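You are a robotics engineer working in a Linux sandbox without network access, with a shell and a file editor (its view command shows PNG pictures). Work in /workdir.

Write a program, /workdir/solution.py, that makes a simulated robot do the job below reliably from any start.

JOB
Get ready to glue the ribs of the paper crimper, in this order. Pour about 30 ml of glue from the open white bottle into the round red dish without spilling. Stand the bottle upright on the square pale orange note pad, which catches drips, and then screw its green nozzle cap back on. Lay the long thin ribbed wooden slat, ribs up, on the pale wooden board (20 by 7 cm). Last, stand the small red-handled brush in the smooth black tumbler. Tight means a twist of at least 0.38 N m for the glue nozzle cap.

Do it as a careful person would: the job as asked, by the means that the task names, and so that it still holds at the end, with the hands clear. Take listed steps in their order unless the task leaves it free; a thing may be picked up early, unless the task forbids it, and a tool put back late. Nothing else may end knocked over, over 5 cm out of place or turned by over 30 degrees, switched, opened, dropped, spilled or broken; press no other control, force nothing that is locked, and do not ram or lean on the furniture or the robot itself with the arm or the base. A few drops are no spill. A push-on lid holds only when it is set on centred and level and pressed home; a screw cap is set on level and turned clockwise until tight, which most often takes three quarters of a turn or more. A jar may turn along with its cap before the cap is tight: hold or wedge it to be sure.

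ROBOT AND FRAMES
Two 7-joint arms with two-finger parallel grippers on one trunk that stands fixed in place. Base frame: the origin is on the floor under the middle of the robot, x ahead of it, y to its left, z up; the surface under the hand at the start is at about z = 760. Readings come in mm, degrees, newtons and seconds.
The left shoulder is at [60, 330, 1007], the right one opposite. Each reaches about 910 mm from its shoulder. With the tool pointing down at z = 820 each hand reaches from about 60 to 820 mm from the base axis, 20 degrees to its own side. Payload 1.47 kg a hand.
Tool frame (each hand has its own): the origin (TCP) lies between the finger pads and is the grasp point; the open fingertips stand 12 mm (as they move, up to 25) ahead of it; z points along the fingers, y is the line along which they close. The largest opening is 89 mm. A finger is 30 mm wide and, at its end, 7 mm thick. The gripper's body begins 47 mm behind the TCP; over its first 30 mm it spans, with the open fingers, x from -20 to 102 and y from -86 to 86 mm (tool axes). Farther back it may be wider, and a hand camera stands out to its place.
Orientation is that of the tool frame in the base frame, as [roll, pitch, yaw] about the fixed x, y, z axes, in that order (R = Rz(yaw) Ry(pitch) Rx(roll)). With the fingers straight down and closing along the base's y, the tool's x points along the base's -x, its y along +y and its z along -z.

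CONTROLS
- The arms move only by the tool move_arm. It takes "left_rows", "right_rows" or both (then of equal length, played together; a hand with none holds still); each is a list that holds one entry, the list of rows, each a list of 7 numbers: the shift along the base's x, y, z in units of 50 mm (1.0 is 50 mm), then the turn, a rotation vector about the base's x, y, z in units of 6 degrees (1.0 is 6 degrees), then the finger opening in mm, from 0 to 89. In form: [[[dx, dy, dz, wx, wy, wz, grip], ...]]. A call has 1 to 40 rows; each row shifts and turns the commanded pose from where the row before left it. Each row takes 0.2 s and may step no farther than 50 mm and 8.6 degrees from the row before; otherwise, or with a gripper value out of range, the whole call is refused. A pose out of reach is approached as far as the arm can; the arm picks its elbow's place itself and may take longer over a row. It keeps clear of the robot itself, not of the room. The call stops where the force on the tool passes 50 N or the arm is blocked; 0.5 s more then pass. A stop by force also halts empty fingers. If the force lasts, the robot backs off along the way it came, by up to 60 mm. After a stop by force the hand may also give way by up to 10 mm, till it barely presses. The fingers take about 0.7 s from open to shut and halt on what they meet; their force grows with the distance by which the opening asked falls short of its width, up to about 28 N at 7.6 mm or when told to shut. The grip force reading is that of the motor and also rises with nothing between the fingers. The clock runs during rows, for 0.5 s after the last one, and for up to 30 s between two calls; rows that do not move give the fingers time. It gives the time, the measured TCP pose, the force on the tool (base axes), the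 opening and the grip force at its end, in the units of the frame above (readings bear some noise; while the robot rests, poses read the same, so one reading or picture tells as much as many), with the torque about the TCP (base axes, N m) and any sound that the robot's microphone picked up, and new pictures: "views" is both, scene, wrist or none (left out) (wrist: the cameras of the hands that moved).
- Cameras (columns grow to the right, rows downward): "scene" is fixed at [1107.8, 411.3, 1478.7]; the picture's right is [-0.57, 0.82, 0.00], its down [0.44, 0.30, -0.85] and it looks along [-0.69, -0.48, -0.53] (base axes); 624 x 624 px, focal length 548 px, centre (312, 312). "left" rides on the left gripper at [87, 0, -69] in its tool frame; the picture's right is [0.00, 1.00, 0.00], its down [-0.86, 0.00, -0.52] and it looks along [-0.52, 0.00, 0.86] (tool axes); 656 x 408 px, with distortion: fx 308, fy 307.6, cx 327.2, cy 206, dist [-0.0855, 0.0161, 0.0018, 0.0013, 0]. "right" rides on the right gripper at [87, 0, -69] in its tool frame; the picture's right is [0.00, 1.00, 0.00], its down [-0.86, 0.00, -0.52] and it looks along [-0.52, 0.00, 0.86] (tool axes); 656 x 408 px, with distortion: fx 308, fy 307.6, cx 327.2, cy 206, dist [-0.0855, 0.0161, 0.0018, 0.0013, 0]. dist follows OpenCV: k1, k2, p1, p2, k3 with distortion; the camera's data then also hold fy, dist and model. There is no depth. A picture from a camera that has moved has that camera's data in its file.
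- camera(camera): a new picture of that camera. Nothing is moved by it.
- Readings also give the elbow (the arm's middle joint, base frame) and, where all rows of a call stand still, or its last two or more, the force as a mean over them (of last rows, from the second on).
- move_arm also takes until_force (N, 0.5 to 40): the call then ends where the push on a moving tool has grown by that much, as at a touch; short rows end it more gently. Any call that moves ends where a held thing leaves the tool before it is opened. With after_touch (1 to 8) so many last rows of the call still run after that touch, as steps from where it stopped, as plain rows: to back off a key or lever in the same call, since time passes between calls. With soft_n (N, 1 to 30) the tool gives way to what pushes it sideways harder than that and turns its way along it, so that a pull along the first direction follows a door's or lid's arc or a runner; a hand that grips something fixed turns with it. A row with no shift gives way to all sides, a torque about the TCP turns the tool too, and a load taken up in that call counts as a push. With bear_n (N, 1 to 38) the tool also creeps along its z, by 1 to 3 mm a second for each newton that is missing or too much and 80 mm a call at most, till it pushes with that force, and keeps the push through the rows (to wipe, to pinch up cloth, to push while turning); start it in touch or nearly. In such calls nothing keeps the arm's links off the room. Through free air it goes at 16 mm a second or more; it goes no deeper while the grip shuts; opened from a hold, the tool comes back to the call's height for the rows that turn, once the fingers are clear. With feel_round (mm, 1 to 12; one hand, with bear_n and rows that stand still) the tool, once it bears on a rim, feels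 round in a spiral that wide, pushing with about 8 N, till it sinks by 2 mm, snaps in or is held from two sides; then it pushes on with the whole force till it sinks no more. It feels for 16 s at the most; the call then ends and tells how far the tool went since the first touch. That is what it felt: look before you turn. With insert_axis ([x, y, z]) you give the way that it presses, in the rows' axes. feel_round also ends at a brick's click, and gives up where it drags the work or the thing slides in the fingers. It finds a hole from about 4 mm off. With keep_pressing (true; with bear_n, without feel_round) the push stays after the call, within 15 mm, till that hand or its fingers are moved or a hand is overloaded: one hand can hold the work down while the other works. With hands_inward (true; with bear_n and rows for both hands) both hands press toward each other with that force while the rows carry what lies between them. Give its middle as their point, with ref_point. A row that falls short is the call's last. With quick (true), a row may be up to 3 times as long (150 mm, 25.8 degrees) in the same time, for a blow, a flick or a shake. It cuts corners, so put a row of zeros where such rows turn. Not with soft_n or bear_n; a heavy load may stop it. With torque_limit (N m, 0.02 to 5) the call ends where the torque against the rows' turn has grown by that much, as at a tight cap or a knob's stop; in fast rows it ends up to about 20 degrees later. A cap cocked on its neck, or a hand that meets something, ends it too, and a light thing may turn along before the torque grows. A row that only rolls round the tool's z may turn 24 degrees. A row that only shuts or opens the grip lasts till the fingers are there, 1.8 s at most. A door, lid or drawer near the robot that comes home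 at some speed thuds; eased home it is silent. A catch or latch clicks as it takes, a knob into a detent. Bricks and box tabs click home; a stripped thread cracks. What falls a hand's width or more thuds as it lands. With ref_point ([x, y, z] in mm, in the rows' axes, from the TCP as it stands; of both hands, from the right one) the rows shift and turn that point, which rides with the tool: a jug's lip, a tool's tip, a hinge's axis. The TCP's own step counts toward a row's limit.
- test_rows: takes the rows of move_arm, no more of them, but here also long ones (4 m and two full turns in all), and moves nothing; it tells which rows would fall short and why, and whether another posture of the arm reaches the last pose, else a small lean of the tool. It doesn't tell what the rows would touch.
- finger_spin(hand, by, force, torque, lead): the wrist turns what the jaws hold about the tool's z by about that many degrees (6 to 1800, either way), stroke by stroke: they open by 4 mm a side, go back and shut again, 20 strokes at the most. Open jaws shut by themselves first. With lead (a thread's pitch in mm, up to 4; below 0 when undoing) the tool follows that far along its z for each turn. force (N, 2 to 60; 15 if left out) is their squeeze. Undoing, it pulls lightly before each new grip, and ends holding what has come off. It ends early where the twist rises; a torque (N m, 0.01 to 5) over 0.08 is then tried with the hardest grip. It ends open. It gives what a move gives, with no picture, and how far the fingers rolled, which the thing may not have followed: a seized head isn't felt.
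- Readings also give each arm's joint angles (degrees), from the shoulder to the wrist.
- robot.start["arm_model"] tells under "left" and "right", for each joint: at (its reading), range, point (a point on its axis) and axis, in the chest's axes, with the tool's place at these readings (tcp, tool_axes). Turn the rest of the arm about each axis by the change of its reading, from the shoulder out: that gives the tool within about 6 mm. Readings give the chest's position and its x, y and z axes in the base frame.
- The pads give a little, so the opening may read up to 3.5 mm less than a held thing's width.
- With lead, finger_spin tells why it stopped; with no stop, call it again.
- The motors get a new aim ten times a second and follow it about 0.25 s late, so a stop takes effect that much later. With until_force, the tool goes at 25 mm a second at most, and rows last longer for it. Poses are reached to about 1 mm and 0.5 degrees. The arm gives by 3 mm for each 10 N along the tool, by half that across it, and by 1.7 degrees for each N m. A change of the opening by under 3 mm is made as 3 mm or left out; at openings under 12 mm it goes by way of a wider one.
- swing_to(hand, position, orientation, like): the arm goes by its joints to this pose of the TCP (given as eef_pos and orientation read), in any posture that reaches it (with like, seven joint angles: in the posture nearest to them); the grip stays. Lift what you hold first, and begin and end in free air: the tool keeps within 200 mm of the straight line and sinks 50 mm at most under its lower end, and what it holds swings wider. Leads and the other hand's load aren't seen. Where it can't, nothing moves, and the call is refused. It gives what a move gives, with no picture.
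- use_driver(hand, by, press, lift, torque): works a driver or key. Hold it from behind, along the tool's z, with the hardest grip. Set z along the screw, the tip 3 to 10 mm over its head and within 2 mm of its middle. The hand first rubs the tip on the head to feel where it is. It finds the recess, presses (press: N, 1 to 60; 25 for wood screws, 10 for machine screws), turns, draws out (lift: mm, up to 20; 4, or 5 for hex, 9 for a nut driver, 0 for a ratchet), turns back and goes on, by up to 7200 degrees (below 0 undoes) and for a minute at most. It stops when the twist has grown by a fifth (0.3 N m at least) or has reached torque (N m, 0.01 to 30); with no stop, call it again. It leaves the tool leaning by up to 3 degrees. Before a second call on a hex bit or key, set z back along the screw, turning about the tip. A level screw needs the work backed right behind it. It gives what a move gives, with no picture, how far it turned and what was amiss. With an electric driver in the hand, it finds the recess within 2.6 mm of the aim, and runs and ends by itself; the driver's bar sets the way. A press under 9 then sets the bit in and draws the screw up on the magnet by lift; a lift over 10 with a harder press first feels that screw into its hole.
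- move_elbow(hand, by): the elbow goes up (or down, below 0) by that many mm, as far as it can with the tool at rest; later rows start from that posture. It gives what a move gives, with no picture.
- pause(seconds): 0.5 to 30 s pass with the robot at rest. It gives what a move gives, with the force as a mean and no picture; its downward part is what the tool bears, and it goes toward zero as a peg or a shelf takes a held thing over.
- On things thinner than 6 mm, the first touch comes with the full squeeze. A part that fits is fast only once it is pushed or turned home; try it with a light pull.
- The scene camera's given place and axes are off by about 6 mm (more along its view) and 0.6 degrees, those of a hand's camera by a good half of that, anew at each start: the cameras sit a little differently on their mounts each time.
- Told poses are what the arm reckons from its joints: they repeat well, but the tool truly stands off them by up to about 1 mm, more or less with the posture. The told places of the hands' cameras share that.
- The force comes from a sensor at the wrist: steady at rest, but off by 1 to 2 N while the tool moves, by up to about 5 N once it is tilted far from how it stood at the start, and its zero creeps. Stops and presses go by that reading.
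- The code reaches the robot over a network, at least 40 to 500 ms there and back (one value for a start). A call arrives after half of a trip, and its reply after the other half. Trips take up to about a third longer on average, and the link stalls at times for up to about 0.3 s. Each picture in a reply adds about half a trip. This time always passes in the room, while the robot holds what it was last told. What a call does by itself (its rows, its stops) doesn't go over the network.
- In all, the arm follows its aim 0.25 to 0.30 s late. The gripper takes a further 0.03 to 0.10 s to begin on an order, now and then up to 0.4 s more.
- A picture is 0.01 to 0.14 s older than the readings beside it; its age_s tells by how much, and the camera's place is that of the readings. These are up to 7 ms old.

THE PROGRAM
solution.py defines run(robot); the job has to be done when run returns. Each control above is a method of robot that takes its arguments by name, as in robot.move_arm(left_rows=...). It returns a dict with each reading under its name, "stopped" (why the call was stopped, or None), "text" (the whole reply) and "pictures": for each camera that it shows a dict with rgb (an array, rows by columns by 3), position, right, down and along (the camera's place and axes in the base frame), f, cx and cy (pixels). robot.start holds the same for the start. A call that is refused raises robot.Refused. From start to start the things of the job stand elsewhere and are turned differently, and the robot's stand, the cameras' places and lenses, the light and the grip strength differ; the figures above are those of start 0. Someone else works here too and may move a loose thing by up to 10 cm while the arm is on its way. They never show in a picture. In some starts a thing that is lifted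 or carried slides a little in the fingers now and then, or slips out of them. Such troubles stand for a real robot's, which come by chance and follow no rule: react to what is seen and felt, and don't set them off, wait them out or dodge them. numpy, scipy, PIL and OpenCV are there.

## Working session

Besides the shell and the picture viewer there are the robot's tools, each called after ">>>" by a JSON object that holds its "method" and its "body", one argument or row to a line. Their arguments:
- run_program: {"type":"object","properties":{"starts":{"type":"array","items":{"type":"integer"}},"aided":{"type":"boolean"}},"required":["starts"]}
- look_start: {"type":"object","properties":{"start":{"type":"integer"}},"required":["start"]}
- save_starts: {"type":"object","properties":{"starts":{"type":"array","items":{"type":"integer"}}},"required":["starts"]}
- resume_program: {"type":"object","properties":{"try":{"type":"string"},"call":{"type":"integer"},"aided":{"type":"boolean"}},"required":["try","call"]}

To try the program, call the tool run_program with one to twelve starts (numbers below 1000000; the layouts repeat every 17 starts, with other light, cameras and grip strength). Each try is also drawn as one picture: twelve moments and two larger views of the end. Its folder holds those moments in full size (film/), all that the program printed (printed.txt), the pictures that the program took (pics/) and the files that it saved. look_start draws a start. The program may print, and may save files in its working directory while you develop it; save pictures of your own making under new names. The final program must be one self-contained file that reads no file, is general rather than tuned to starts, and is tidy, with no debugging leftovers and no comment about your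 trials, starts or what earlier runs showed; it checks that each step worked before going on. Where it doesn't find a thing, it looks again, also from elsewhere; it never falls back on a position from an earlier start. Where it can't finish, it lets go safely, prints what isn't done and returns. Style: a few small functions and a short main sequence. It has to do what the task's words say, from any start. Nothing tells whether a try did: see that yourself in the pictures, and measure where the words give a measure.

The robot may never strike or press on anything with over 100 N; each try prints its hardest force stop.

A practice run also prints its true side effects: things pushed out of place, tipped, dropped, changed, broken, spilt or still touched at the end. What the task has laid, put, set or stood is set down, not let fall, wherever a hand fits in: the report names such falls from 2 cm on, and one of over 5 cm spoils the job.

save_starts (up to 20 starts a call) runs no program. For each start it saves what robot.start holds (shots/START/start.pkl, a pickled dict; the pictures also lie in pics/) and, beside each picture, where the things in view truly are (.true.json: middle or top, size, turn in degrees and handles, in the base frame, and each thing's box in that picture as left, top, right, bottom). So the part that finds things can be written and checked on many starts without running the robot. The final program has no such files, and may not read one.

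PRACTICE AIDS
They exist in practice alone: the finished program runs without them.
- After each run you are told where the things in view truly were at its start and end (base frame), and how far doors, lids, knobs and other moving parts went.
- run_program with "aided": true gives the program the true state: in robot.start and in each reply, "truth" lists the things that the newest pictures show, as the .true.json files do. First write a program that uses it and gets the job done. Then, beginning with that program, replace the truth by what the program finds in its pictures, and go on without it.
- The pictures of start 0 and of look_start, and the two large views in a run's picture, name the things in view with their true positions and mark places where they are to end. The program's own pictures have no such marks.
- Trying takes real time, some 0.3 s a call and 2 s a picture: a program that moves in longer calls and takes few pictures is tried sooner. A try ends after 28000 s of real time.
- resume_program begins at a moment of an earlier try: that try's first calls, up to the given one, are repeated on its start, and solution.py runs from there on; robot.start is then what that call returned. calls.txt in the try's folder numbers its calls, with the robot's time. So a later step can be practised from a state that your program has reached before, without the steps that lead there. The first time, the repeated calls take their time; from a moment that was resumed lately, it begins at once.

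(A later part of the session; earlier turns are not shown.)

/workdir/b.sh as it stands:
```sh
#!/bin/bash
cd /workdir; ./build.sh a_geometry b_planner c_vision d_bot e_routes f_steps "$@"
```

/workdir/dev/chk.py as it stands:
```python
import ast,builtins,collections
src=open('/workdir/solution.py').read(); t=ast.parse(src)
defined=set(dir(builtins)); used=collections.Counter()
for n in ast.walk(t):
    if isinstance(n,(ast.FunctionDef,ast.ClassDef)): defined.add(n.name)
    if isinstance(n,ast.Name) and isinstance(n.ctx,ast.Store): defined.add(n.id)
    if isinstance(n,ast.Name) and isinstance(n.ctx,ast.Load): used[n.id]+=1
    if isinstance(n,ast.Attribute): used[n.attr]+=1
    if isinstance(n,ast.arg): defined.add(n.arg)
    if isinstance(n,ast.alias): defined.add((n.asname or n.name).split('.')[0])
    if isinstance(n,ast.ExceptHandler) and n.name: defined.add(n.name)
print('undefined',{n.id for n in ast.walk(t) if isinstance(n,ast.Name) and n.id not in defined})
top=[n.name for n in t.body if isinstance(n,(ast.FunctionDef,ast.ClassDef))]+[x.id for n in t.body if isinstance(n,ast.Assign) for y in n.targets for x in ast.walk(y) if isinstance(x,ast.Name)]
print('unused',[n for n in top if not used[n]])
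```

```bash
cd /workdir && ./b.sh z_dev && python dev/chk.py; wc -l src/*.py solution.py; cat src/f_steps.py
```

```text
1399 ../solution.py
undefined set()
unused []
   111 src/a_geometry.py
   180 src/b_planner.py
   300 src/c_vision.py
   126 src/d_bot.py
    21 src/dev_log.py
   138 src/e_routes.py
   473 src/f_steps.py
    25 src/x3.py
     2 src/x4.py
     4 src/x5.py
     1 src/x6.py
    12 src/x7.py
    71 src/z_dev.py
  1399 solution.py
  2863 total

# ---------------------------------------------------------------- looking about

STATIONS = np.array([(640, 170, 1030), (480, 130, 1030), (260, 110, 1060), (380, 290, 1030)])
PARKING = np.array([330, 500, 1100])
BASES = {"bottle": ("pad", PAD_TOP, (36, 36)), "cap": ("bottle", CAP_SEAT, (6, 6)),
         "slat": ("board", BOARD_TOP, (100, 30)), "upturned slat": ("board", BOARD_TOP, (100, 30))}
NEEDED = {"cap": 0.55, "brush": 0.58, "slat": 0.42, "upturned slat": 0.5}
SEEN = 0.18


def go_to(bot, hand, position, pitch):
    def route(heading):
        return Route([Pose(position, attitude(heading, pitch))], dislike=abs(heading) / 30)
    bot.swing([hand], route, {"heading": np.arange(-20, 21, 10)}, count=200)


def park(bot, hand):
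    place = PARKING * [1, bot.arms[hand].sign, 1]
    if length(bot.pose(hand).position - place) > 10:
        go_to(bot, hand, place, 90)


def offset(pose, base):
    """How far a pose is from the middle of a base, along and across that."""
    return abs((base.inverse() @ pose).position[:2])


def locate(bot, views, name):
    """Notes where a thing is: on the base where it belongs, on the table or, though it shows less well, where it was."""
    need, before, fit = NEEDED.get(name, 0.35), bot.things.pop(name, None), find(views, name)
    if name in BASES and BASES[name][0] in bot.things.keys() - bot.held.keys():
        base, height, extent = bot.things[BASES[name][0]], *BASES[name][1:]
        on_top = find(views, name, base.position[:2, None] + [-70, 70], base.position[2] + height)
        if on_top.score > 0.75 * max(need, fit.score) and all(offset(on_top.pose, base) < extent):
            fit, need = on_top, 0
    if fit.score > need:
        bot.things[name] = fit.pose
    elif before and refine(views, MODELS[name], before, (3, 3, 0, 0, 0, 1)).score > 0.7 * need:
        bot.things[name] = before


def survey(bot, spread):
    """Looks over the table with the free hands, from places that vary by spread, and notes where the things are."""
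    free, views = [hand for hand in HANDS if not bot.load(hand)], []
    for station in STATIONS:
        for side in HANDS:
            hand = side if side in free else other_hand(side)
            with suppress(Trouble):
                go_to(bot, hand, station * [1, bot.arms[side].sign, 1] + spread * RANDOM.uniform((-1, -1, 0), 1), 60)
                views.append(bot.view(hand))
    for hand in free:
        park(bot, hand)
    require(views, "the table cannot be seen")
    for name in ("pad", "board", "dish", "tumbler", "bottle", "cap", "slat", "upturned slat", "brush"):
        if name not in bot.held and not (name == "upturned slat" and "slat" in bot.things):
            locate(bot, views, name)
    if "bottle" in bot.things.keys() - bot.held.keys():
        bot.things["bottle"] = refine(views, MODELS["bottle"], bot.things["bottle"], (2, 2, 0, 0, 0, 60)).pose
    bot.views, bot.clutter = views, clutter_distance(views, bot.posts(POSTS))


def watch(bot, hand, name):
    """Checks that a thing is still where it was, and notes its place more exactly."""
    fit, slack = refine([bot.view(hand)], MODELS[name], bot.things[name], (9, 9, 0, 0, 0, 3)), 7 + MODELS[name].point.max(0) / 10
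    require(fit.score > SEEN and all(offset(fit.pose, bot.things[name]) < slack[:2]), f"the {name} is not where it was")
    bot.things[name] = fit.pose


def stand_by(bot, hand, point):
    """Brings a free hand to where it sees a place that the working hand's own camera cannot see."""
    bot.swing([hand], *lookout_route(bot, hand, point), count=400)


def regard(bot, name):
    """Notes how a thing sits in the fingers; gives the view."""
    hand = bot.held[name].hand
    view = bot.view(hand)
    slid, swung = (refine([view], MODELS[name], bot.where(name), (6, 3, 6, 0, tilt, 0), 12) for tilt in (0, 12))
    fit = swung if swung.score > slid.score + 0.06 else slid
    require(fit.score > SEEN, f"the {name} does not show in the fingers")
    bot.held[name] = Held(hand, fit.pose.inverse() @ bot.pose(hand))
    return view


# ---------------------------------------------------------------- handling things

Grip = namedtuple("Grip", "opening leaving least most flat waiting")
Grip.__doc__ = """The openings before and after a grasp, the least and most width in it, whether the thing lies flat,
and how high over the table a hand waits with it."""
GRIPS = {"bottle": Grip(OPEN, OPEN, 36, 52, False, 250), "cap": Grip(56, 56, 26, 32, False, 250),
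         "slat": Grip(36, 42, 16, 23, True, 60), "upturned slat": Grip(36, 42, 16, 23, True, 60),
         "brush": Grip(36, 26, 12, 19, True, 300)}


def touch_down(bot, hand, goal, slack=7):
    """Lowers a hand till it bears on something, which has to be at about the goal."""
    require(not bot.play(hand, [goal.raised(slack + 3)], step=5, until_force=5), f"the {hand} hand met something too soon")
    require(bot.play(hand, [goal.raised(-slack)], step=2, until_force=3), f"the {hand} hand met nothing")


def shut_on(bot, hand, name):
    bot.jaws(hand, 0)
    require(GRIPS[name].least < bot.width(hand) < GRIPS[name].most, f"the fingers did not close on the {name}")


def seize(bot, hand, name, route, choice):
    """Closes in on a thing, looking at it anew on the way, and shuts the fingers on it."""
    grip = GRIPS[name]
    for back in (APPROACH, 65, 35, 22 * grip.flat):
        watch(bot, hand, name)
        bot.grip[hand] = grip.opening
        bot.move(hand, route(**choice).take[-1].back(back), step=30)
    if grip.flat:
        touch_down(bot, hand, route(**choice).take[-1], 15)
    shut_on(bot, hand, name)


def take(bot, name, route, options, hands=HANDS, count=600, **how):
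    """Picks a thing up unless it is held, and lifts it; gives the hand and the choice for the rest of the route."""
    how.update(handled=name, opening=GRIPS[name].opening, count=count)
    if name in bot.held:
        _, hand, choice, *_ = bot.plans([bot.held[name].hand], route, options, swing=False, **how)[0]
    else:
        _, hand, choice, *_ = bot.swing(hands, route, options, **how)
        seize(bot, hand, name, route, choice)
        bot.held[name] = Held(hand, route(**choice).grasp)
        bot.placed.discard(name)
    bot.move(hand, route(**choice).carry[0], step=25)
    return hand, choice


def release(bot, hand, name, back):
    """Opens the fingers and draws them back."""
    bot.things[name] = bot.where(name)
    bot.held.pop(name, None)
    bot.placed.add(name)
    bot.jaws(hand, GRIPS[name].leaving)
    bot.move(hand, bot.pose(hand).back(back), step=20)


def clear_away(bot, hand):
    """Takes an empty hand up and to its side."""
    pose = bot.pose(hand)
    bot.move(hand, pose.at(max(pose.position[2], HOVER)))
    bot.jaws(hand, OPEN)
    park(bot, hand)


def put_back(bot, name):
    """Sets a thing down where it was taken from."""
    def route(turn, height):
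        goal = bot.things[name].facing(bot.things[name].yaw + turn)
        return transfer(bot, name, None, height, [goal.at(TABLE + height), goal], 70, abs(turn) / 90 + height / 200)
    hand, choice = take(bot, name, route, {"turn": HEADINGS, "height": [40, 100, 150] if GRIPS[name].flat else [150, 200]})
    bot.move(hand, route(**choice).carry[-2], route(**choice).carry[-1].raised(25), step=25, turn=6)
    touch_down(bot, hand, route(**choice).carry[-1], 15)
    release(bot, hand, name, 70)
    clear_away(bot, hand)


def rests_on_base(bot, name, extent):
    """Whether a thing was set down, is on top of its base, and is this near the middle of that."""
    if name not in bot.placed or not {name, BASES[name][0]} <= bot.things.keys():
        return False
    pose, base, height = bot.things[name], bot.things[BASES[name][0]], BASES[name][1]
    return abs(pose.position[2] - base.position[2] - height) < 5 and all(offset(pose, base) < extent)


# ---------------------------------------------------------------- the glue

DOSE, AFTERFLOW = 30.0, 1.5


def is_poured(bot):
    return bot.glue > DOSE - AFTERFLOW


def pour_glue(bot):
    route, options = bottle_route(bot, by_dish=True)
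    hand, choice = take(bot, "bottle", route, options, count=1500, into="dish")

    def tip(tilt, lift=0, turn=6):
        grasp = bot.held["bottle"].grasp
        bot.move(hand, pouring(bot.things["dish"], choice["spout"], tilt, grasp.heading).raised(lift) @ grasp, step=25, turn=turn)

    regard(bot, "bottle")
    bot.move(hand, route(**choice).carry[1], step=25, turn=6)
    over_dish = bot.pose(hand)
    try:
        for lift in (40, 0):
            tip(SAFE_TILT, lift)
            watch(bot, hand, "dish")
        regard(bot, "bottle")
        meter_out(bot, hand, tip)
    finally:
        tip(SAFE_TILT)
        bot.call("pause", seconds=3)
        tip(SAFE_TILT, 40)
        bot.move(hand, over_dish, step=25, turn=6)
    stand_bottle(bot)


def meter_out(bot, hand, tip):
    """Tilts the bottle on, slowly once the glue runs, till the dish holds the dose."""
    tilt, amounts, dish = SAFE_TILT, [0, 0], bot.things["dish"]
    while not is_poured(bot):
        require(tilt < 110, "no more glue comes out")
        tilt += 0.4 if bot.glue > 6 else 1.5
        tip(tilt, turn=0.5)
        view = bot.view(hand)
        dish = refine([view], RIM, dish, (3, 3, 2, 0, 0, 0), 16).pose
        amounts.append(glue_amount(view, dish))
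        bot.glue = np.median(amounts[-3:])


def is_on_pad(bot):
    return rests_on_base(bot, "bottle", 16)


def stand_bottle(bot):
    route, options = bottle_route(bot, by_dish=False)
    hand, choice = take(bot, "bottle", route, options)
    helper = other_hand(hand)
    bot.move(hand, route(**choice).carry[-2], route(**choice).carry[-1].raised(60), step=25, turn=6)
    stand_by(bot, helper, bot.things["pad"].raised(PAD_TOP).position)
    watch(bot, helper, "pad")
    regard(bot, "bottle")
    touch_down(bot, hand, route(**choice).carry[-1])
    watch(bot, helper, "pad")
    require(all(offset(bot.where("bottle"), bot.things["pad"]) < 10), "the bottle is not in the middle of the pad")
    release(bot, hand, "bottle", 70)
    park(bot, helper)
    clear_away(bot, hand)


# ---------------------------------------------------------------- the cap

TWIST = 0.5
AT_NECK = {"handled": "bottle", "opening": 40, "room": 15}


def is_capped(bot):
    return rests_on_base(bot, "cap", 6)


def is_tight(bot):
    return bot.tight


def plan_holds(bot):
    """The ways for a free hand to hold the bottle so that the other can reach its neck, the best first."""
    found = []
    for hand, side in [(hand, side) for hand in HANDS for side in (0, 180) if not bot.load(hand)]:
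        with suppress(Trouble):
            route, options = hold_route(bot, [side])
            plan = bot.plans([hand], route, options, count=400, handled="bottle")[0]
            screw = bot.plans([other_hand(hand)], *screw_route(bot, route(**plan.choice).take[-1]), beside=plan.last, **AT_NECK)[0]
            found.append(plan._replace(cost=plan.cost + screw.cost))
    require(found, "the hands cannot both reach the bottle")
    return sorted(found, key=lambda plan: plan.cost)


def screw_cap(bot):
    if not is_capped(bot):
        capper = other_hand(plan_holds(bot)[0].hand)
        take(bot, "cap", *cap_route(bot), hands=[capper])
        park(bot, capper)
    hold = hold_route(bot)[0]
    _, holder, choice, *_ = bot.begin(hold, plan_holds(bot))
    seize(bot, holder, "bottle", hold, choice)
    watch(bot, holder, "bottle")
    capper = other_hand(holder)
    heading = bot.pose(holder).heading + bot.swing([capper], *screw_route(bot, bot.pose(holder)), **AT_NECK).choice["side"]
    if "cap" in bot.held:
        set_cap_on(bot, capper, heading)
    tighten(bot, capper, heading)
    bot.move(capper, bot.pose(capper).raised(APPROACH), step=20)
    clear_away(bot, capper)
    release(bot, holder, "bottle", APPROACH)
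    clear_away(bot, holder)


def set_cap_on(bot, hand, heading):
    """Lowers the cap over the neck, feeling round if it lands on the rim, and lets it rest there."""
    def over_neck(height):
        grasp = bot.held["cap"].grasp
        return bot.things["bottle"].raised(height).facing(heading - grasp.heading) @ grasp

    def is_seated():
        return bot.where("cap").position[2] - bot.things["bottle"].position[2] < NECK_TOP - 5

    for gap in (30, 10):
        bot.move(hand, over_neck(NECK_TOP + gap), step=20)
        ring = refine([regard(bot, "cap")], RING, bot.things["bottle"], (5, 5, 0, 0, 0, 0))
        require(ring.score > SEEN, "the bottle's neck does not show")
        bot.things["bottle"] = ring.pose
    bot.move(hand, over_neck(NECK_TOP + 5))
    touched = bot.play(hand, [over_neck(CAP_SEAT - 3)], step=2, until_force=3)
    for feeling in ({}, {"feel_round": 5}):
        if not is_seated():
            bot.play(hand, [bot.pose(hand)] * 5, bear_n=6, **feeling)
    require(touched and is_seated(), "the cap does not settle on the neck")
    del bot.held["cap"]
    bot.placed.add("cap")
    bot.cap_turn = 0.0
    bot.jaws(hand, AT_NECK["opening"])


def stroke(bot, hand, heading, angle, pace):
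    """Grips the cap, turns it clockwise by the angle or till it resists, and lets go; tells whether it resisted."""
    start, end = (bot.things["cap"].raised(1).facing(heading + way * angle / 2) @ CAP_GRASP for way in (1, -1))
    bot.move(hand, start.at(bot.pose(hand).position[2]), start, step=20)
    shut_on(bot, hand, "cap")
    stop = bot.play(hand, [Pose(bot.pose(hand).position, end.axes)], turn=pace, bear_n=5, torque_limit=TWIST)
    bot.cap_turn += wrap(start.yaw - bot.pose(hand).yaw)
    bot.jaws(hand, AT_NECK["opening"])
    return "torque" in stop


def tighten(bot, hand, heading):
    """Turns the cap on till it twice withstands the twist. If it binds early, it is cocked and is turned back."""
    bot.things["cap"], bot.grip[hand], stops = bot.things["bottle"].raised(CAP_SEAT), AT_NECK["opening"], 0
    for _ in range(14):
        stops = stops + 1 if stroke(bot, hand, heading, 90, 2 if stops else 5) else 0
        if stops and bot.cap_turn < 100:
            stops = 0
            stroke(bot, hand, heading, -90, 5)
        if stops == 2:
            bot.tight = True
            return
    raise Trouble("the cap does not get tight")


# ---------------------------------------------------------------- the slat and the brush

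def is_on_board(bot):
    return rests_on_base(bot, "slat", (45, 12))


def lay_slat(bot):
    if "slat" not in bot.things:
        turn_slat_over(bot)
    route, options = slat_route(bot)
    hand, choice = take(bot, "slat", route, options)
    bot.move(hand, route(**choice).carry[-2], route(**choice).carry[-1].raised(15), step=30)
    touch_down(bot, hand, route(**choice).carry[-1], 9)
    release(bot, hand, "slat", 40)
    clear_away(bot, hand)


def turn_slat_over(bot):
    """One hand offers the upturned slat and lets go, the other rolls it over by its end, the first takes it again."""
    offer, options = offer_route(bot)
    hand, choice = take(bot, "upturned slat", offer, options)
    bot.move(hand, offer(**choice).carry[-1], step=30)
    helper, grasp, hold = other_hand(hand), bot.held["upturned slat"].grasp, bot.pose(hand)
    roll, options = roll_route(bot, helper)
    _, before, *rolls, after = roll(**bot.swing([helper], roll, options, opening=40, beside=bot.joints(hand)).choice).take
    bot.grip[helper] = 40
    bot.move(helper, before, rolls[0], step=20)
    bot.jaws(helper, 0)
    require(bot.width(helper) > 1.5, "the other hand has missed the slat")
    del bot.held["upturned slat"]
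    bot.jaws(hand, 50)
    bot.move(hand, hold.raised(30))
    bot.play(helper, rolls[1:])
    if not bot.is_at(helper, rolls[-1], 8):
        bot.move(helper, rolls[1], rolls[0])
    bot.move(hand, hold.raised(-3), step=15)
    shut_on(bot, hand, "slat")
    bot.things["slat"], bot.held["slat"] = bot.things.pop("upturned slat"), Held(hand, grasp)
    bot.jaws(helper, 40)
    bot.move(helper, after, step=20)
    clear_away(bot, helper)


def is_in_tumbler(bot):
    """Whether the brush was set down and shows in the tumbler's dark mouth."""
    if "brush" not in bot.placed or "tumbler" not in bot.things:
        return False
    mouth = bot.things["tumbler"].place(np.array([oval(radius, 125, 48)[0] for radius in range(4, 26, 2)]))
    return any(np.mean(view.read(view.rgb[..., 0] - view.rgb[..., 1], mouth) > 12) > 0.015 for view in bot.views)


def stand_brush(bot):
    route, options = brush_route(bot)
    hand, choice = take(bot, "brush", route, options, into="tumbler")
    helper = other_hand(hand)
    bot.move(hand, route(**choice).carry[-2], step=30)
    stand_by(bot, helper, bot.things["tumbler"].raised(125).position)
    watch(bot, helper, "tumbler")
    regard(bot, "brush")
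    bot.move(hand, route(**choice).carry[-2])
    touch_down(bot, hand, route(**choice).carry[-1], 10)
    watch(bot, helper, "tumbler")
    require(length(offset(bot.where("brush"), bot.things["tumbler"])) < 25, "the brush is not in the tumbler")
    bot.move(hand, bot.pose(hand).raised(3))
    release(bot, hand, "brush", 50)
    del bot.things["brush"]
    park(bot, helper)
    clear_away(bot, hand)


# ---------------------------------------------------------------- the job

Step = namedtuple("Step", "do is_done words")
STEPS = [Step(pour_glue, is_poured, "pour the glue into the dish"),
         Step(stand_bottle, is_on_pad, "stand the bottle on the pad"),
         Step(screw_cap, is_tight, "screw the cap on tight"),
         Step(lay_slat, is_on_board, "lay the slat on the board"),
         Step(stand_brush, is_in_tumbler, "stand the brush in the tumbler")]
ROUNDS = 20


def steps_left(bot):
    return [step for step in STEPS if not step.is_done(bot)]


def back_off(bot):
    """Takes the hands out of the work, the higher one first; what they still carry, they keep."""
    for name in bot.lost():
        del bot.held[name]
    for hand in sorted(HANDS, key=lambda hand: -bot.pose(hand).position[2]):
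        name, pose = bot.load(hand), bot.pose(hand)
        with suppress(Trouble):
            if name:
                bot.move(hand, pose.at(max(pose.position[2], TABLE + GRIPS[name].waiting)), step=25)
                continue
            bot.jaws(hand, np.clip(bot.width(hand) + 16, bot.grip[hand], OPEN))
            if pose.position[2] < HOVER - 10:
                bot.move(hand, pose.back(70), step=20)
            clear_away(bot, hand)


def unload(bot, names):
    """Puts these things back if they are still held."""
    for name in bot.held.keys() & names:
        try:
            put_back(bot, name)
        except Trouble as trouble:
            print(f"Putting the {name} back: {trouble}.")
            back_off(bot)


def give_up(bot):
    """Frees the hands; what cannot be put back is set down right where it is."""
    unload(bot, list(bot.held))
    for name, (hand, _) in list(bot.held.items()):
        with suppress(Trouble):
            bot.play(hand, [bot.pose(hand).at(TABLE)], step=5, until_force=4)
            release(bot, hand, name, 70)
    back_off(bot)
    print("Not done:", "; ".join(step.words for step in steps_left(bot)) or "the last look over the table")


def run(robot):
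    """Looks over the table and does the first step that is left, till a look shows that none is."""
    bot, troubles = Bot(robot), 0
    for _ in range(ROUNDS):
        carried = list(bot.held)
        try:
            survey(bot, min(20 * troubles, 50))
            if not steps_left(bot):
                print(f"Done, with about {bot.glue + AFTERFLOW:.0f} ml of glue in the dish.")
                return
            steps_left(bot)[0].do(bot)
        except Trouble as trouble:
            print(f"Beginning again: {trouble}.")
            troubles += 1
            back_off(bot)
            unload(bot, carried + ["slat", "upturned slat"])
    give_up(bot)
```

```bash
cd /workdir && cat src/a_geometry.py src/b_planner.py src/d_bot.py
```

```text
"""Gets ready to glue the crimper's ribs: pours glue, caps the bottle, lays out the slat, stands up the brush.

Lengths are in mm and angles in degrees. A thing's frame has its origin under its middle, x along it and z up.
"""
from collections import namedtuple
from contextlib import suppress

import cv2
import numpy as np
from scipy import ndimage
from scipy.spatial.transform import Rotation

TABLE = 760.0
HOVER = TABLE + 250
HANDS = ("left", "right")
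OPEN = 89.0
AHEAD, LEFT, UP = np.eye(3)
RANDOM = np.random.default_rng(0)


class Trouble(Exception):
    """A step did not go as planned and has to be begun again."""


def require(condition, complaint):
    if not condition:
        raise Trouble(complaint)


# ---------------------------------------------------------------- geometry

def column(value):
    return np.asarray(value, float)[..., None]


def length(vector):
    return np.linalg.norm(vector, axis=-1)


def level(heading):
    """The horizontal unit vector with this heading."""
    angle = np.radians(heading)
    return np.stack([np.cos(angle), np.sin(angle), 0 * angle], -1)


def bearing(vector):
    return np.degrees(np.arctan2(vector[..., 1], vector[..., 0]))


def wrap(angle, period=360):
    return (angle + period / 2) % period - period / 2


def upright(yaw):
    return np.stack([level(yaw), level(yaw + 90), 0 * level(yaw) + UP], -1)


def attitude(heading, pitch):
    """Tool axes that point along heading, pitched down, and close horizontally; the camera is above or ahead."""
    ahead, angle = level(heading), column(np.radians(pitch))
    z = np.cos(angle) * ahead - np.sin(angle) * UP
    x = np.sin(angle) * ahead + np.cos(angle) * UP
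    return np.stack([x, np.cross(z, x), z], -1)


def turned(axes, vector):
    return np.einsum("...ij,...j->...i", axes, vector)


def turn_between(first, second):
    return Rotation.from_matrix(second @ np.swapaxes(first, -1, -2)).as_rotvec(degrees=True)


def turn_matrix(vector):
    return Rotation.from_rotvec(vector, degrees=True).as_matrix()


class Pose(namedtuple("Pose", "position axes")):
    """A place and the axes there, or many of them at once. outer @ inner takes a pose out of the frame of outer."""

    def __matmul__(self, inner):
        return Pose(self.position + turned(self.axes, inner.position), self.axes @ inner.axes)

    def inverse(self):
        axes = np.swapaxes(self.axes, -1, -2)
        return Pose(-turned(axes, self.position), axes)

    def place(self, points):
        return self.position[..., None, :] + points @ np.swapaxes(self.axes, -1, -2)

    def raised(self, height):
        return Pose(self.position + column(height) * UP, self.axes)

    def at(self, z):
        return self.raised(z - self.position[..., 2])

    def back(self, distance):
        return Pose(self.position - distance * self.axes[..., 2], self.axes)

    def facing(self, yaw):
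        return Pose(self.position, upright(yaw))

    @property
    def yaw(self):
        return bearing(self.axes[..., 1]) - 90

    @property
    def heading(self):
        """Of a tool: the heading of its attitude."""
        return self.yaw + 180


# ---------------------------------------------------------------- arm model and planning

FINGER_BALLS = [(0, 4, 8, 14), (0, 6, -16, 15)]
LINK_BALLS = [(0, 22, -45, 15), (0, 26, -70, 16)]
BODY_BALLS = [(0, 27, -68, 24), (0, -27, -68, 24), (0, 18, -105, 35), (0, -18, -105, 35), (0, 0, -145, 48),
              (-38, 0, -90, 20), (-38, 0, -108, 20), (93, 0, -79, 21), (72, 0, -112, 16), (55, 0, -140, 16),
              (0, 0, -190, 43), (0, 0, -228, 42), (0, 0, -265, 42)]
FINGERS = 2 * len(FINGER_BALLS)
SLAT_BALLS = np.linspace((-135, 0, 2, 11), (135, 0, 2, 11), 10)
LOAD_BALLS = {"bottle": np.array([(0, 0, 26, 29), (0, 0, 66, 29), (0, 0, 111, 16)]), "cap": np.array([(0, 0, 15, 16)]),
              "slat": SLAT_BALLS, "upturned slat": SLAT_BALLS, "brush": np.linspace((-78, 0, 5, 10), (72, 0, 5, 10), 6)}
POSTS = {"bottle": [(29, 90), (15, 158)], "cap": [(15, 46)], "dish": [(45, 46)], "tumbler": [(37, 125)]}
TRUNK = [(-50, 0, 50, 2000), (60, 330, 70, 1000), (60, -330, 70, 1000)]
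STRETCH = 647

Route = namedtuple("Route", "take carry leave grasp dislike", defaults=([], [], None, 0))
Route.__doc__ = "Tool poses before, with and after a load, the tool's pose in the load's frame, and an extra cost."
Plan = namedtuple("Plan", "cost hand choice first last planner")


def other_hand(hand):
    return HANDS[hand == "left"]


def tool_balls(opening):
    """Spheres (x, y, z, radius) that cover the gripper, in the tool frame; the fingers come first."""
    jaws = [(x, side * (y + opening / 2), z, r) for x, y, z, r in FINGER_BALLS + LINK_BALLS for side in (1, -1)]
    return np.array(jaws + BODY_BALLS)


class Arm:
    """The kinematics of one arm, for many sets of joint angles at once."""

    def __init__(self, start, hand):
        model, chest = start["arm_model"][hand], np.array(start["chest position"])
        self.sign = 1 if hand == "left" else -1
        self.zero, self.limits = np.array(model["at"]), np.array(model["range"])
        self.points, self.axes = np.array(model["point"]) + chest, np.array(model["axis"])
        self.tcp, self.tool = np.array(model["tcp"]) + chest, np.array(model["tool_axes"]).T

    def forward(self, joints):
        """The tool's pose, and a point and the direction of each joint's axis."""
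        turn, shift, points, axes = np.tile(np.eye(3), (len(joints), 1, 1)), 0, [], []
        for angle, point, axis in zip((joints - self.zero).T, self.points, self.axes):
            points.append(turn @ point + shift)
            axes.append(turn @ axis)
            turn = turn @ turn_matrix(column(angle) * axis / length(axis))
            shift = points[-1] - turn @ point
        return Pose(turn @ self.tcp + shift, turn @ self.tool), np.stack(points, 1), np.stack(axes, 1)

    def follow(self, joints, goal, steps):
        """Moves the joints to a pose with the least motion, as the robot does; gives them and the miss."""
        for _ in range(steps):
            tool, points, hinges = self.forward(joints)
            miss = np.hstack([goal.position - tool.position, 150 * np.cross(tool.axes, goal.axes, axis=1).sum(2)])
            rates = np.concatenate([np.cross(hinges, tool.position[:, None] - points), 300 * hinges], 2)
            pull = np.linalg.solve(rates.transpose(0, 2, 1) @ rates + 20 * np.eye(6), miss[..., None])
            step = np.degrees(rates @ pull)[..., 0]
            joints = joints + step / np.maximum(1, abs(step).max(1, keepdims=True) / 40)
        return joints, length(miss) + 1000 * (np.einsum("nij,nij->n", tool.axes, goal.axes) < 2)

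    def hull(self, joints, opening):
        """Centres and radii of spheres that cover the gripper and the arm, and the stretch of the arm."""
        tool, points, hinges = self.forward(joints)
        shoulder, elbow, wrist = points[:, 1], points[:, 3], points[:, 5]
        upper, knee, fore, side = (self.sign * hinges[:, i] for i in (2, 3, 4, 5))
        links = [(wrist, 48), (wrist + 65 * side, 46), (wrist + 65 * side + 60 * fore, 42),
                 (wrist + 40 * side + 120 * fore, 45), (wrist + 180 * fore, 46), (wrist + 240 * fore, 48),
                 (wrist + 300 * fore, 52), (elbow, 55), (elbow + 65 * knee, 50), (shoulder - 200 * upper, 58),
                 (shoulder - 120 * upper, 62)]
        balls = tool_balls(opening)
        centres = np.concatenate([tool.place(balls[:, :3]), np.stack([centre for centre, _ in links], 1)], 1)
        return centres, np.r_[balls[:, 3], [radius for _, radius in links]], length(wrist - shoulder)


def post_gap(centres, posts):
    """The distance of points from upright cylinders (x, y, radius, top)."""
    gap = np.full(centres.shape[:-1], 999.0)
    for x, y, radius, top in posts:
        out, over = np.hypot(centres[..., 0] - x, centres[..., 1] - y) - radius, centres[..., 2] - top
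        gap = np.minimum(gap, np.hypot(out.clip(0), over.clip(0)) + np.maximum(out, over).clip(None, 0))
    return gap


def ball_gap(centres, radii, others, other_radii):
    squares = (centres ** 2).sum(-1)[..., None] + (others ** 2).sum(-1)[..., None, :]
    apart = np.sqrt((squares - 2 * centres @ np.swapaxes(others, -1, -2)).clip(0))
    return (apart - radii[:, None] - other_radii).min((-1, -2))


def lack(margin, wanted):
    """A cost that is 0 with the wanted margin and 1 with none."""
    return (1 - margin / wanted).clip(0) ** 2


class Planner:
    """Searches for the posture and the free choices with which an arm can follow a route and keep clear."""

    def __init__(self, bot, hand, opening=OPEN, handled=None, into=None, room=40, beside=None):
        self.hand, self.arm, self.now, self.opening, self.clutter = hand, bot.arms[hand], bot.joints(hand), opening, bot.clutter
        self.other, self.room, self.load = bot.hull(other_hand(hand), beside), room, LOAD_BALLS.get(handled)
        self.posts = bot.posts(name for name in POSTS if name not in (handled, into))
        self.touched = bot.posts([into])

    def strain(self, joints, load=None):
        """How badly postures lack room: 0 is ample, from 10 on something touches."""
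        centres, radii, stretch = self.arm.hull(joints, self.opening)
        body, body_radii, tool = centres[:, FINGERS:], radii[FINGERS:], slice(0, len(radii) - 11)
        solid = (post_gap(centres, self.posts) - radii).min(1)
        solid = np.minimum(solid, (post_gap(centres[:, :-4], TRUNK) - radii[:-4]).min(1) - 10)
        solid = np.minimum(solid, (body[..., 2] - body_radii).min(1) - TABLE)
        solid = np.minimum(solid, ball_gap(centres[:, tool], radii[tool], centres[:, -6:], radii[-6:]))
        loose = (self.clutter(centres) - radii).min(1)
        if load is not None:
            solid = np.minimum(solid, (post_gap(load, self.posts) - self.load[:, 3]).min(1))
            loose = np.minimum(loose, (self.clutter(load) - self.load[:, 3]).min(1))
        near = (post_gap(body, self.touched) - body_radii).min(1) + 8
        spare = np.minimum(joints - self.arm.limits[:, 0], self.arm.limits[:, 1] - joints).min(1)
        hard = (lack(solid, 30) + lack(near, 15) + lack(ball_gap(centres, radii, *self.other), self.room)
                + lack(spare - 3, 15) + lack(STRETCH - stretch, 25))
        return 10 * hard + np.minimum(4 * lack(loose, 25), 8 - loose.clip(None, 0) / 50)

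    def swing(self, joints, goal):
        """The cost of swinging to a pose in the postures nearest to these, and the joints there."""
        joints, miss = self.arm.follow(joints, goal, 22)
        joints = wrap(joints - self.arm.limits.mean(1)) + self.arm.limits.mean(1)
        cost = np.where(miss < 1, self.strain(joints), 99)
        for share in np.linspace(0.15, 0.85, 6):
            alive = cost < 10
            between = self.now + share * (joints[alive] - self.now)
            cost[alive] = np.maximum(cost[alive], self.strain(between).clip(0, 20) / 4)
        return cost, joints

    def play(self, route, joints, swing):
        """The cost of each variant of a route, and the joints at its beginning and end."""
        def spread(pose):
            return Pose(np.broadcast_to(pose.position, (len(joints), 3)), np.broadcast_to(pose.axes, (len(joints), 3, 3)))

        poses = [spread(pose) for pose in route.take + route.carry + route.leave]
        cost, first = self.swing(joints, poses[0]) if swing else (np.zeros(len(joints)), joints)
        joints, here = first.copy(), self.arm.forward(first)[0]
        for leg, goal in enumerate(poses):
            shift, turn = goal.position - here.position, turn_between(here.axes, goal.axes)
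            steps = 0 if swing and not leg else int(max(length(shift).max() / 70, length(turn).max() / 15)) + 1
            for share in np.linspace(0, 1, steps + 1)[1:]:
                i = np.flatnonzero(cost < 10)
                if not len(i):
                    break
                tool = Pose(here.position + share * shift, turn_matrix(share * turn) @ here.axes)
                after, miss = self.arm.follow(joints[i], Pose(tool.position[i], tool.axes[i]), 3)
                loaded = 0 <= leg - len(route.take) < len(route.carry)
                load = (tool @ route.grasp.inverse()).place(self.load[:, :3])[i] if loaded else None
                haste = abs(after - joints[i]).max(1) / (8 + (length(shift[i]) / 5 + length(turn[i])) / steps)
                cost[i] = np.maximum(cost[i], self.strain(after, load) + (miss / 2) ** 2 + 3 * (haste - 1).clip(0) ** 2)
                joints[i] = after
            here = goal
        return np.where(cost < 10, cost + abs(first - self.now).sum(1) / 1000 + route.dislike, np.inf), first, joints

    def search(self, route, options, swing, count):
        """Tries choices at random, then varies the best of them; gives those that work, the best first."""
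        choice = {name: RANDOM.choice(values, count) for name, values in options.items()}
        seeds = RANDOM.uniform(*self.arm.limits.T, (count, 7)) * [0.7, 0.5, 0.7, 1, 1, 1, 1]
        seeds[:count // 8 if swing else count] = self.now
        found = []
        for _ in range(3 if swing else 1):
            cost, first, last = self.play(route(**choice), seeds, swing)
            found += [Plan(cost[i], self.hand, {name: values[i] for name, values in choice.items()}, first[i], last[i], self)
                      for i in np.argsort(cost)[:12] if cost[i] < np.inf]
            found.sort(key=lambda plan: plan.cost)
            if found and found[0].cost < 0.6:
                break
            if found:
                count, parents = 300, [found[i] for i in RANDOM.integers(min(len(found), 12), size=300)]
                seeds = np.array([parent.first for parent in parents]) + RANDOM.normal(0, 12, (count, 7))
            choice = {name: RANDOM.choice(values, count) for name, values in options.items()}
            for name in choice if found else ():
                choice[name] = np.where(RANDOM.random(count) < 0.3, choice[name], [parent.choice[name] for parent in parents])
        return found


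# ---------------------------------------------------------------- driving the robot

Held = namedtuple("Held", "hand grasp")


class Things(dict):
    def __missing__(self, name):
        raise Trouble(f"the {name} was not found")


class Bot:
    """The robot with its newest readings, and what it knows of the things and of the job."""

    def __init__(self, robot):
        self.robot, self.reading = robot, dict(robot.start)
        self.arms = {hand: Arm(robot.start, hand) for hand in HANDS}
        self.grip, self.mounts = {hand: OPEN for hand in HANDS}, {hand: [] for hand in HANDS}
        self.things, self.held, self.placed, self.views = Things(), {}, set(), []
        self.glue, self.cap_turn, self.tight = 0.0, 0.0, False
        self.clutter = lambda points: np.full(points.shape[:-1], 999.0)

    def call(self, control, **arguments):
        try:
            self.reading.update(getattr(self.robot, control)(**arguments))
        except self.robot.Refused as refusal:
            raise Trouble(f"{control} was refused: {refusal}") from refusal
        require(not self.lost(), f"the {' and the '.join(self.lost())} slipped out of the fingers")

    def lost(self):
        return [name for name, held in self.held.items() if self.width(held.hand) < 8]

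    def pose(self, hand):
        axes = Rotation.from_euler("xyz", self.reading[hand + "_orientation"], degrees=True).as_matrix()
        return Pose(np.array(self.reading[hand + "_eef_pos"], float), axes)

    def joints(self, hand):
        return np.array(self.reading[hand + "_joint angles"], float)

    def width(self, hand):
        return self.reading[hand + "_width"]

    def load(self, hand):
        return next((name for name, held in self.held.items() if held.hand == hand), None)

    def where(self, name):
        if name not in self.held:
            return self.things[name]
        return self.pose(self.held[name].hand) @ self.held[name].grasp.inverse()

    def posts(self, names):
        standing = [(self.things[name].position, POSTS[name]) for name in names if name in self.things and name not in self.held]
        return [(x, y, radius, z + height) for (x, y, z), posts in standing for radius, height in posts if z < TABLE + 50]

    def hull(self, hand, joints=None):
        """Centres and radii of spheres that cover an arm and its load, or only the arm at other joint angles."""
        joints, name = (self.joints(hand), self.load(hand)) if joints is None else (joints, None)
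        (centres,), radii, _ = self.arms[hand].hull(joints[None], self.width(hand))
        if name is None:
            return centres, radii
        return np.r_[centres, self.where(name).place(LOAD_BALLS[name][:, :3])], np.r_[radii, LOAD_BALLS[name][:, 3]]

    def is_at(self, hand, goal, slack):
        miss = goal.inverse() @ self.pose(hand)
        return length(miss.position) < slack and length(turn_between(np.eye(3), miss.axes)) < slack / 2

    def play(self, hand, poses, step=40, turn=8, **options):
        """Moves along straight legs through these poses; tells why it was stopped, if it was."""
        rows = []
        for start, end in zip([self.pose(hand), *poses], poses):
            shift, spin = end.position - start.position, turn_between(start.axes, end.axes)
            count = int(max(length(shift) / step, length(spin) / turn)) + 1
            rows += [[*(shift / count / 50).tolist(), *(spin / count / 6).tolist(), float(self.grip[hand])]] * count
        for first in range(0, len(rows), 40):
            self.call("move_arm", **{hand + "_rows": [rows[first:first + 40]]}, **options)
            if self.reading["stopped"]:
                return self.reading["stopped"]
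        return ""

    def move(self, hand, *poses, **pace):
        """Moves through free air. Rows count from the last aim, which a press leaves off, so a miss is made up once."""
        stop = self.play(hand, poses, **pace)
        if not (stop or self.is_at(hand, poses[-1], 3)) and length(self.reading[hand + "_contact_force"]) < 8:
            stop = self.play(hand, poses[-1:], **pace)
        require(self.is_at(hand, poses[-1], 8), f"the {hand} hand did not arrive {stop}".strip())

    def jaws(self, hand, opening):
        self.grip[hand] = opening
        self.call("move_arm", **{hand + "_rows": [[[0, 0, 0, 0, 0, 0, float(opening)]]]})

    def view(self, hand):
        """A new picture. The first ones also tell, by the open fingers in them, where the camera truly sits."""
        self.call("camera", camera=hand)
        picture, tool = self.reading["pictures"][hand], self.pose(hand)
        if len(self.mounts[hand]) < 3:
            told = View(picture, picture["position"])
            fingers = refine([told], FINGER_MODEL, tool, (6, 6, 6, 0, 0, 0), 12).pose
            self.mounts[hand].append((told.position - fingers.position) @ tool.axes)
        position = tool.position + tool.axes @ np.median(self.mounts[hand], 0)
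        return View(picture, position) if self.load(hand) else View(picture, position, tool, self.width(hand))

    def plans(self, hands, route, options, swing=True, count=600, **how):
        """The ways to follow a route with one of these hands, the best first."""
        found = [plan for hand in hands for plan in Planner(self, hand, **how).search(route, options, swing, count)]
        require(found, "no way was found that is in reach and clear")
        return sorted(found, key=lambda plan: plan.cost)

    def begin(self, route, plans):
        """Swings to the beginning of a route, by one plan after another till the arm's posture allows the rest."""
        for _ in range(6):
            require(plans, "the arm has no posture for the way")
            plan, way = plans[0], route(**plans[0].choice)
            angles = Rotation.from_matrix(way.take[0].axes).as_euler("xyz", degrees=True)
            with suppress(Trouble):
                self.call("swing_to", hand=plan.hand, position=way.take[0].position.tolist(), orientation=angles.tolist(),
                          like=plan.first.tolist())
                joints = self.joints(plan.hand)
                as_planned = abs(joints - plan.first).max() < 8
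                if self.is_at(plan.hand, way.take[0], 12) and (as_planned or plan.planner.play(way, joints[None], False)[0] < np.inf):
                    return plan
            plans = [other for other in plans if abs(other.first - plan.first).max() > 20]
        raise Trouble("the arm cannot swing there")

    def swing(self, hands, route, options, **how):
        return self.begin(route, self.plans(hands, route, options, **how))
```

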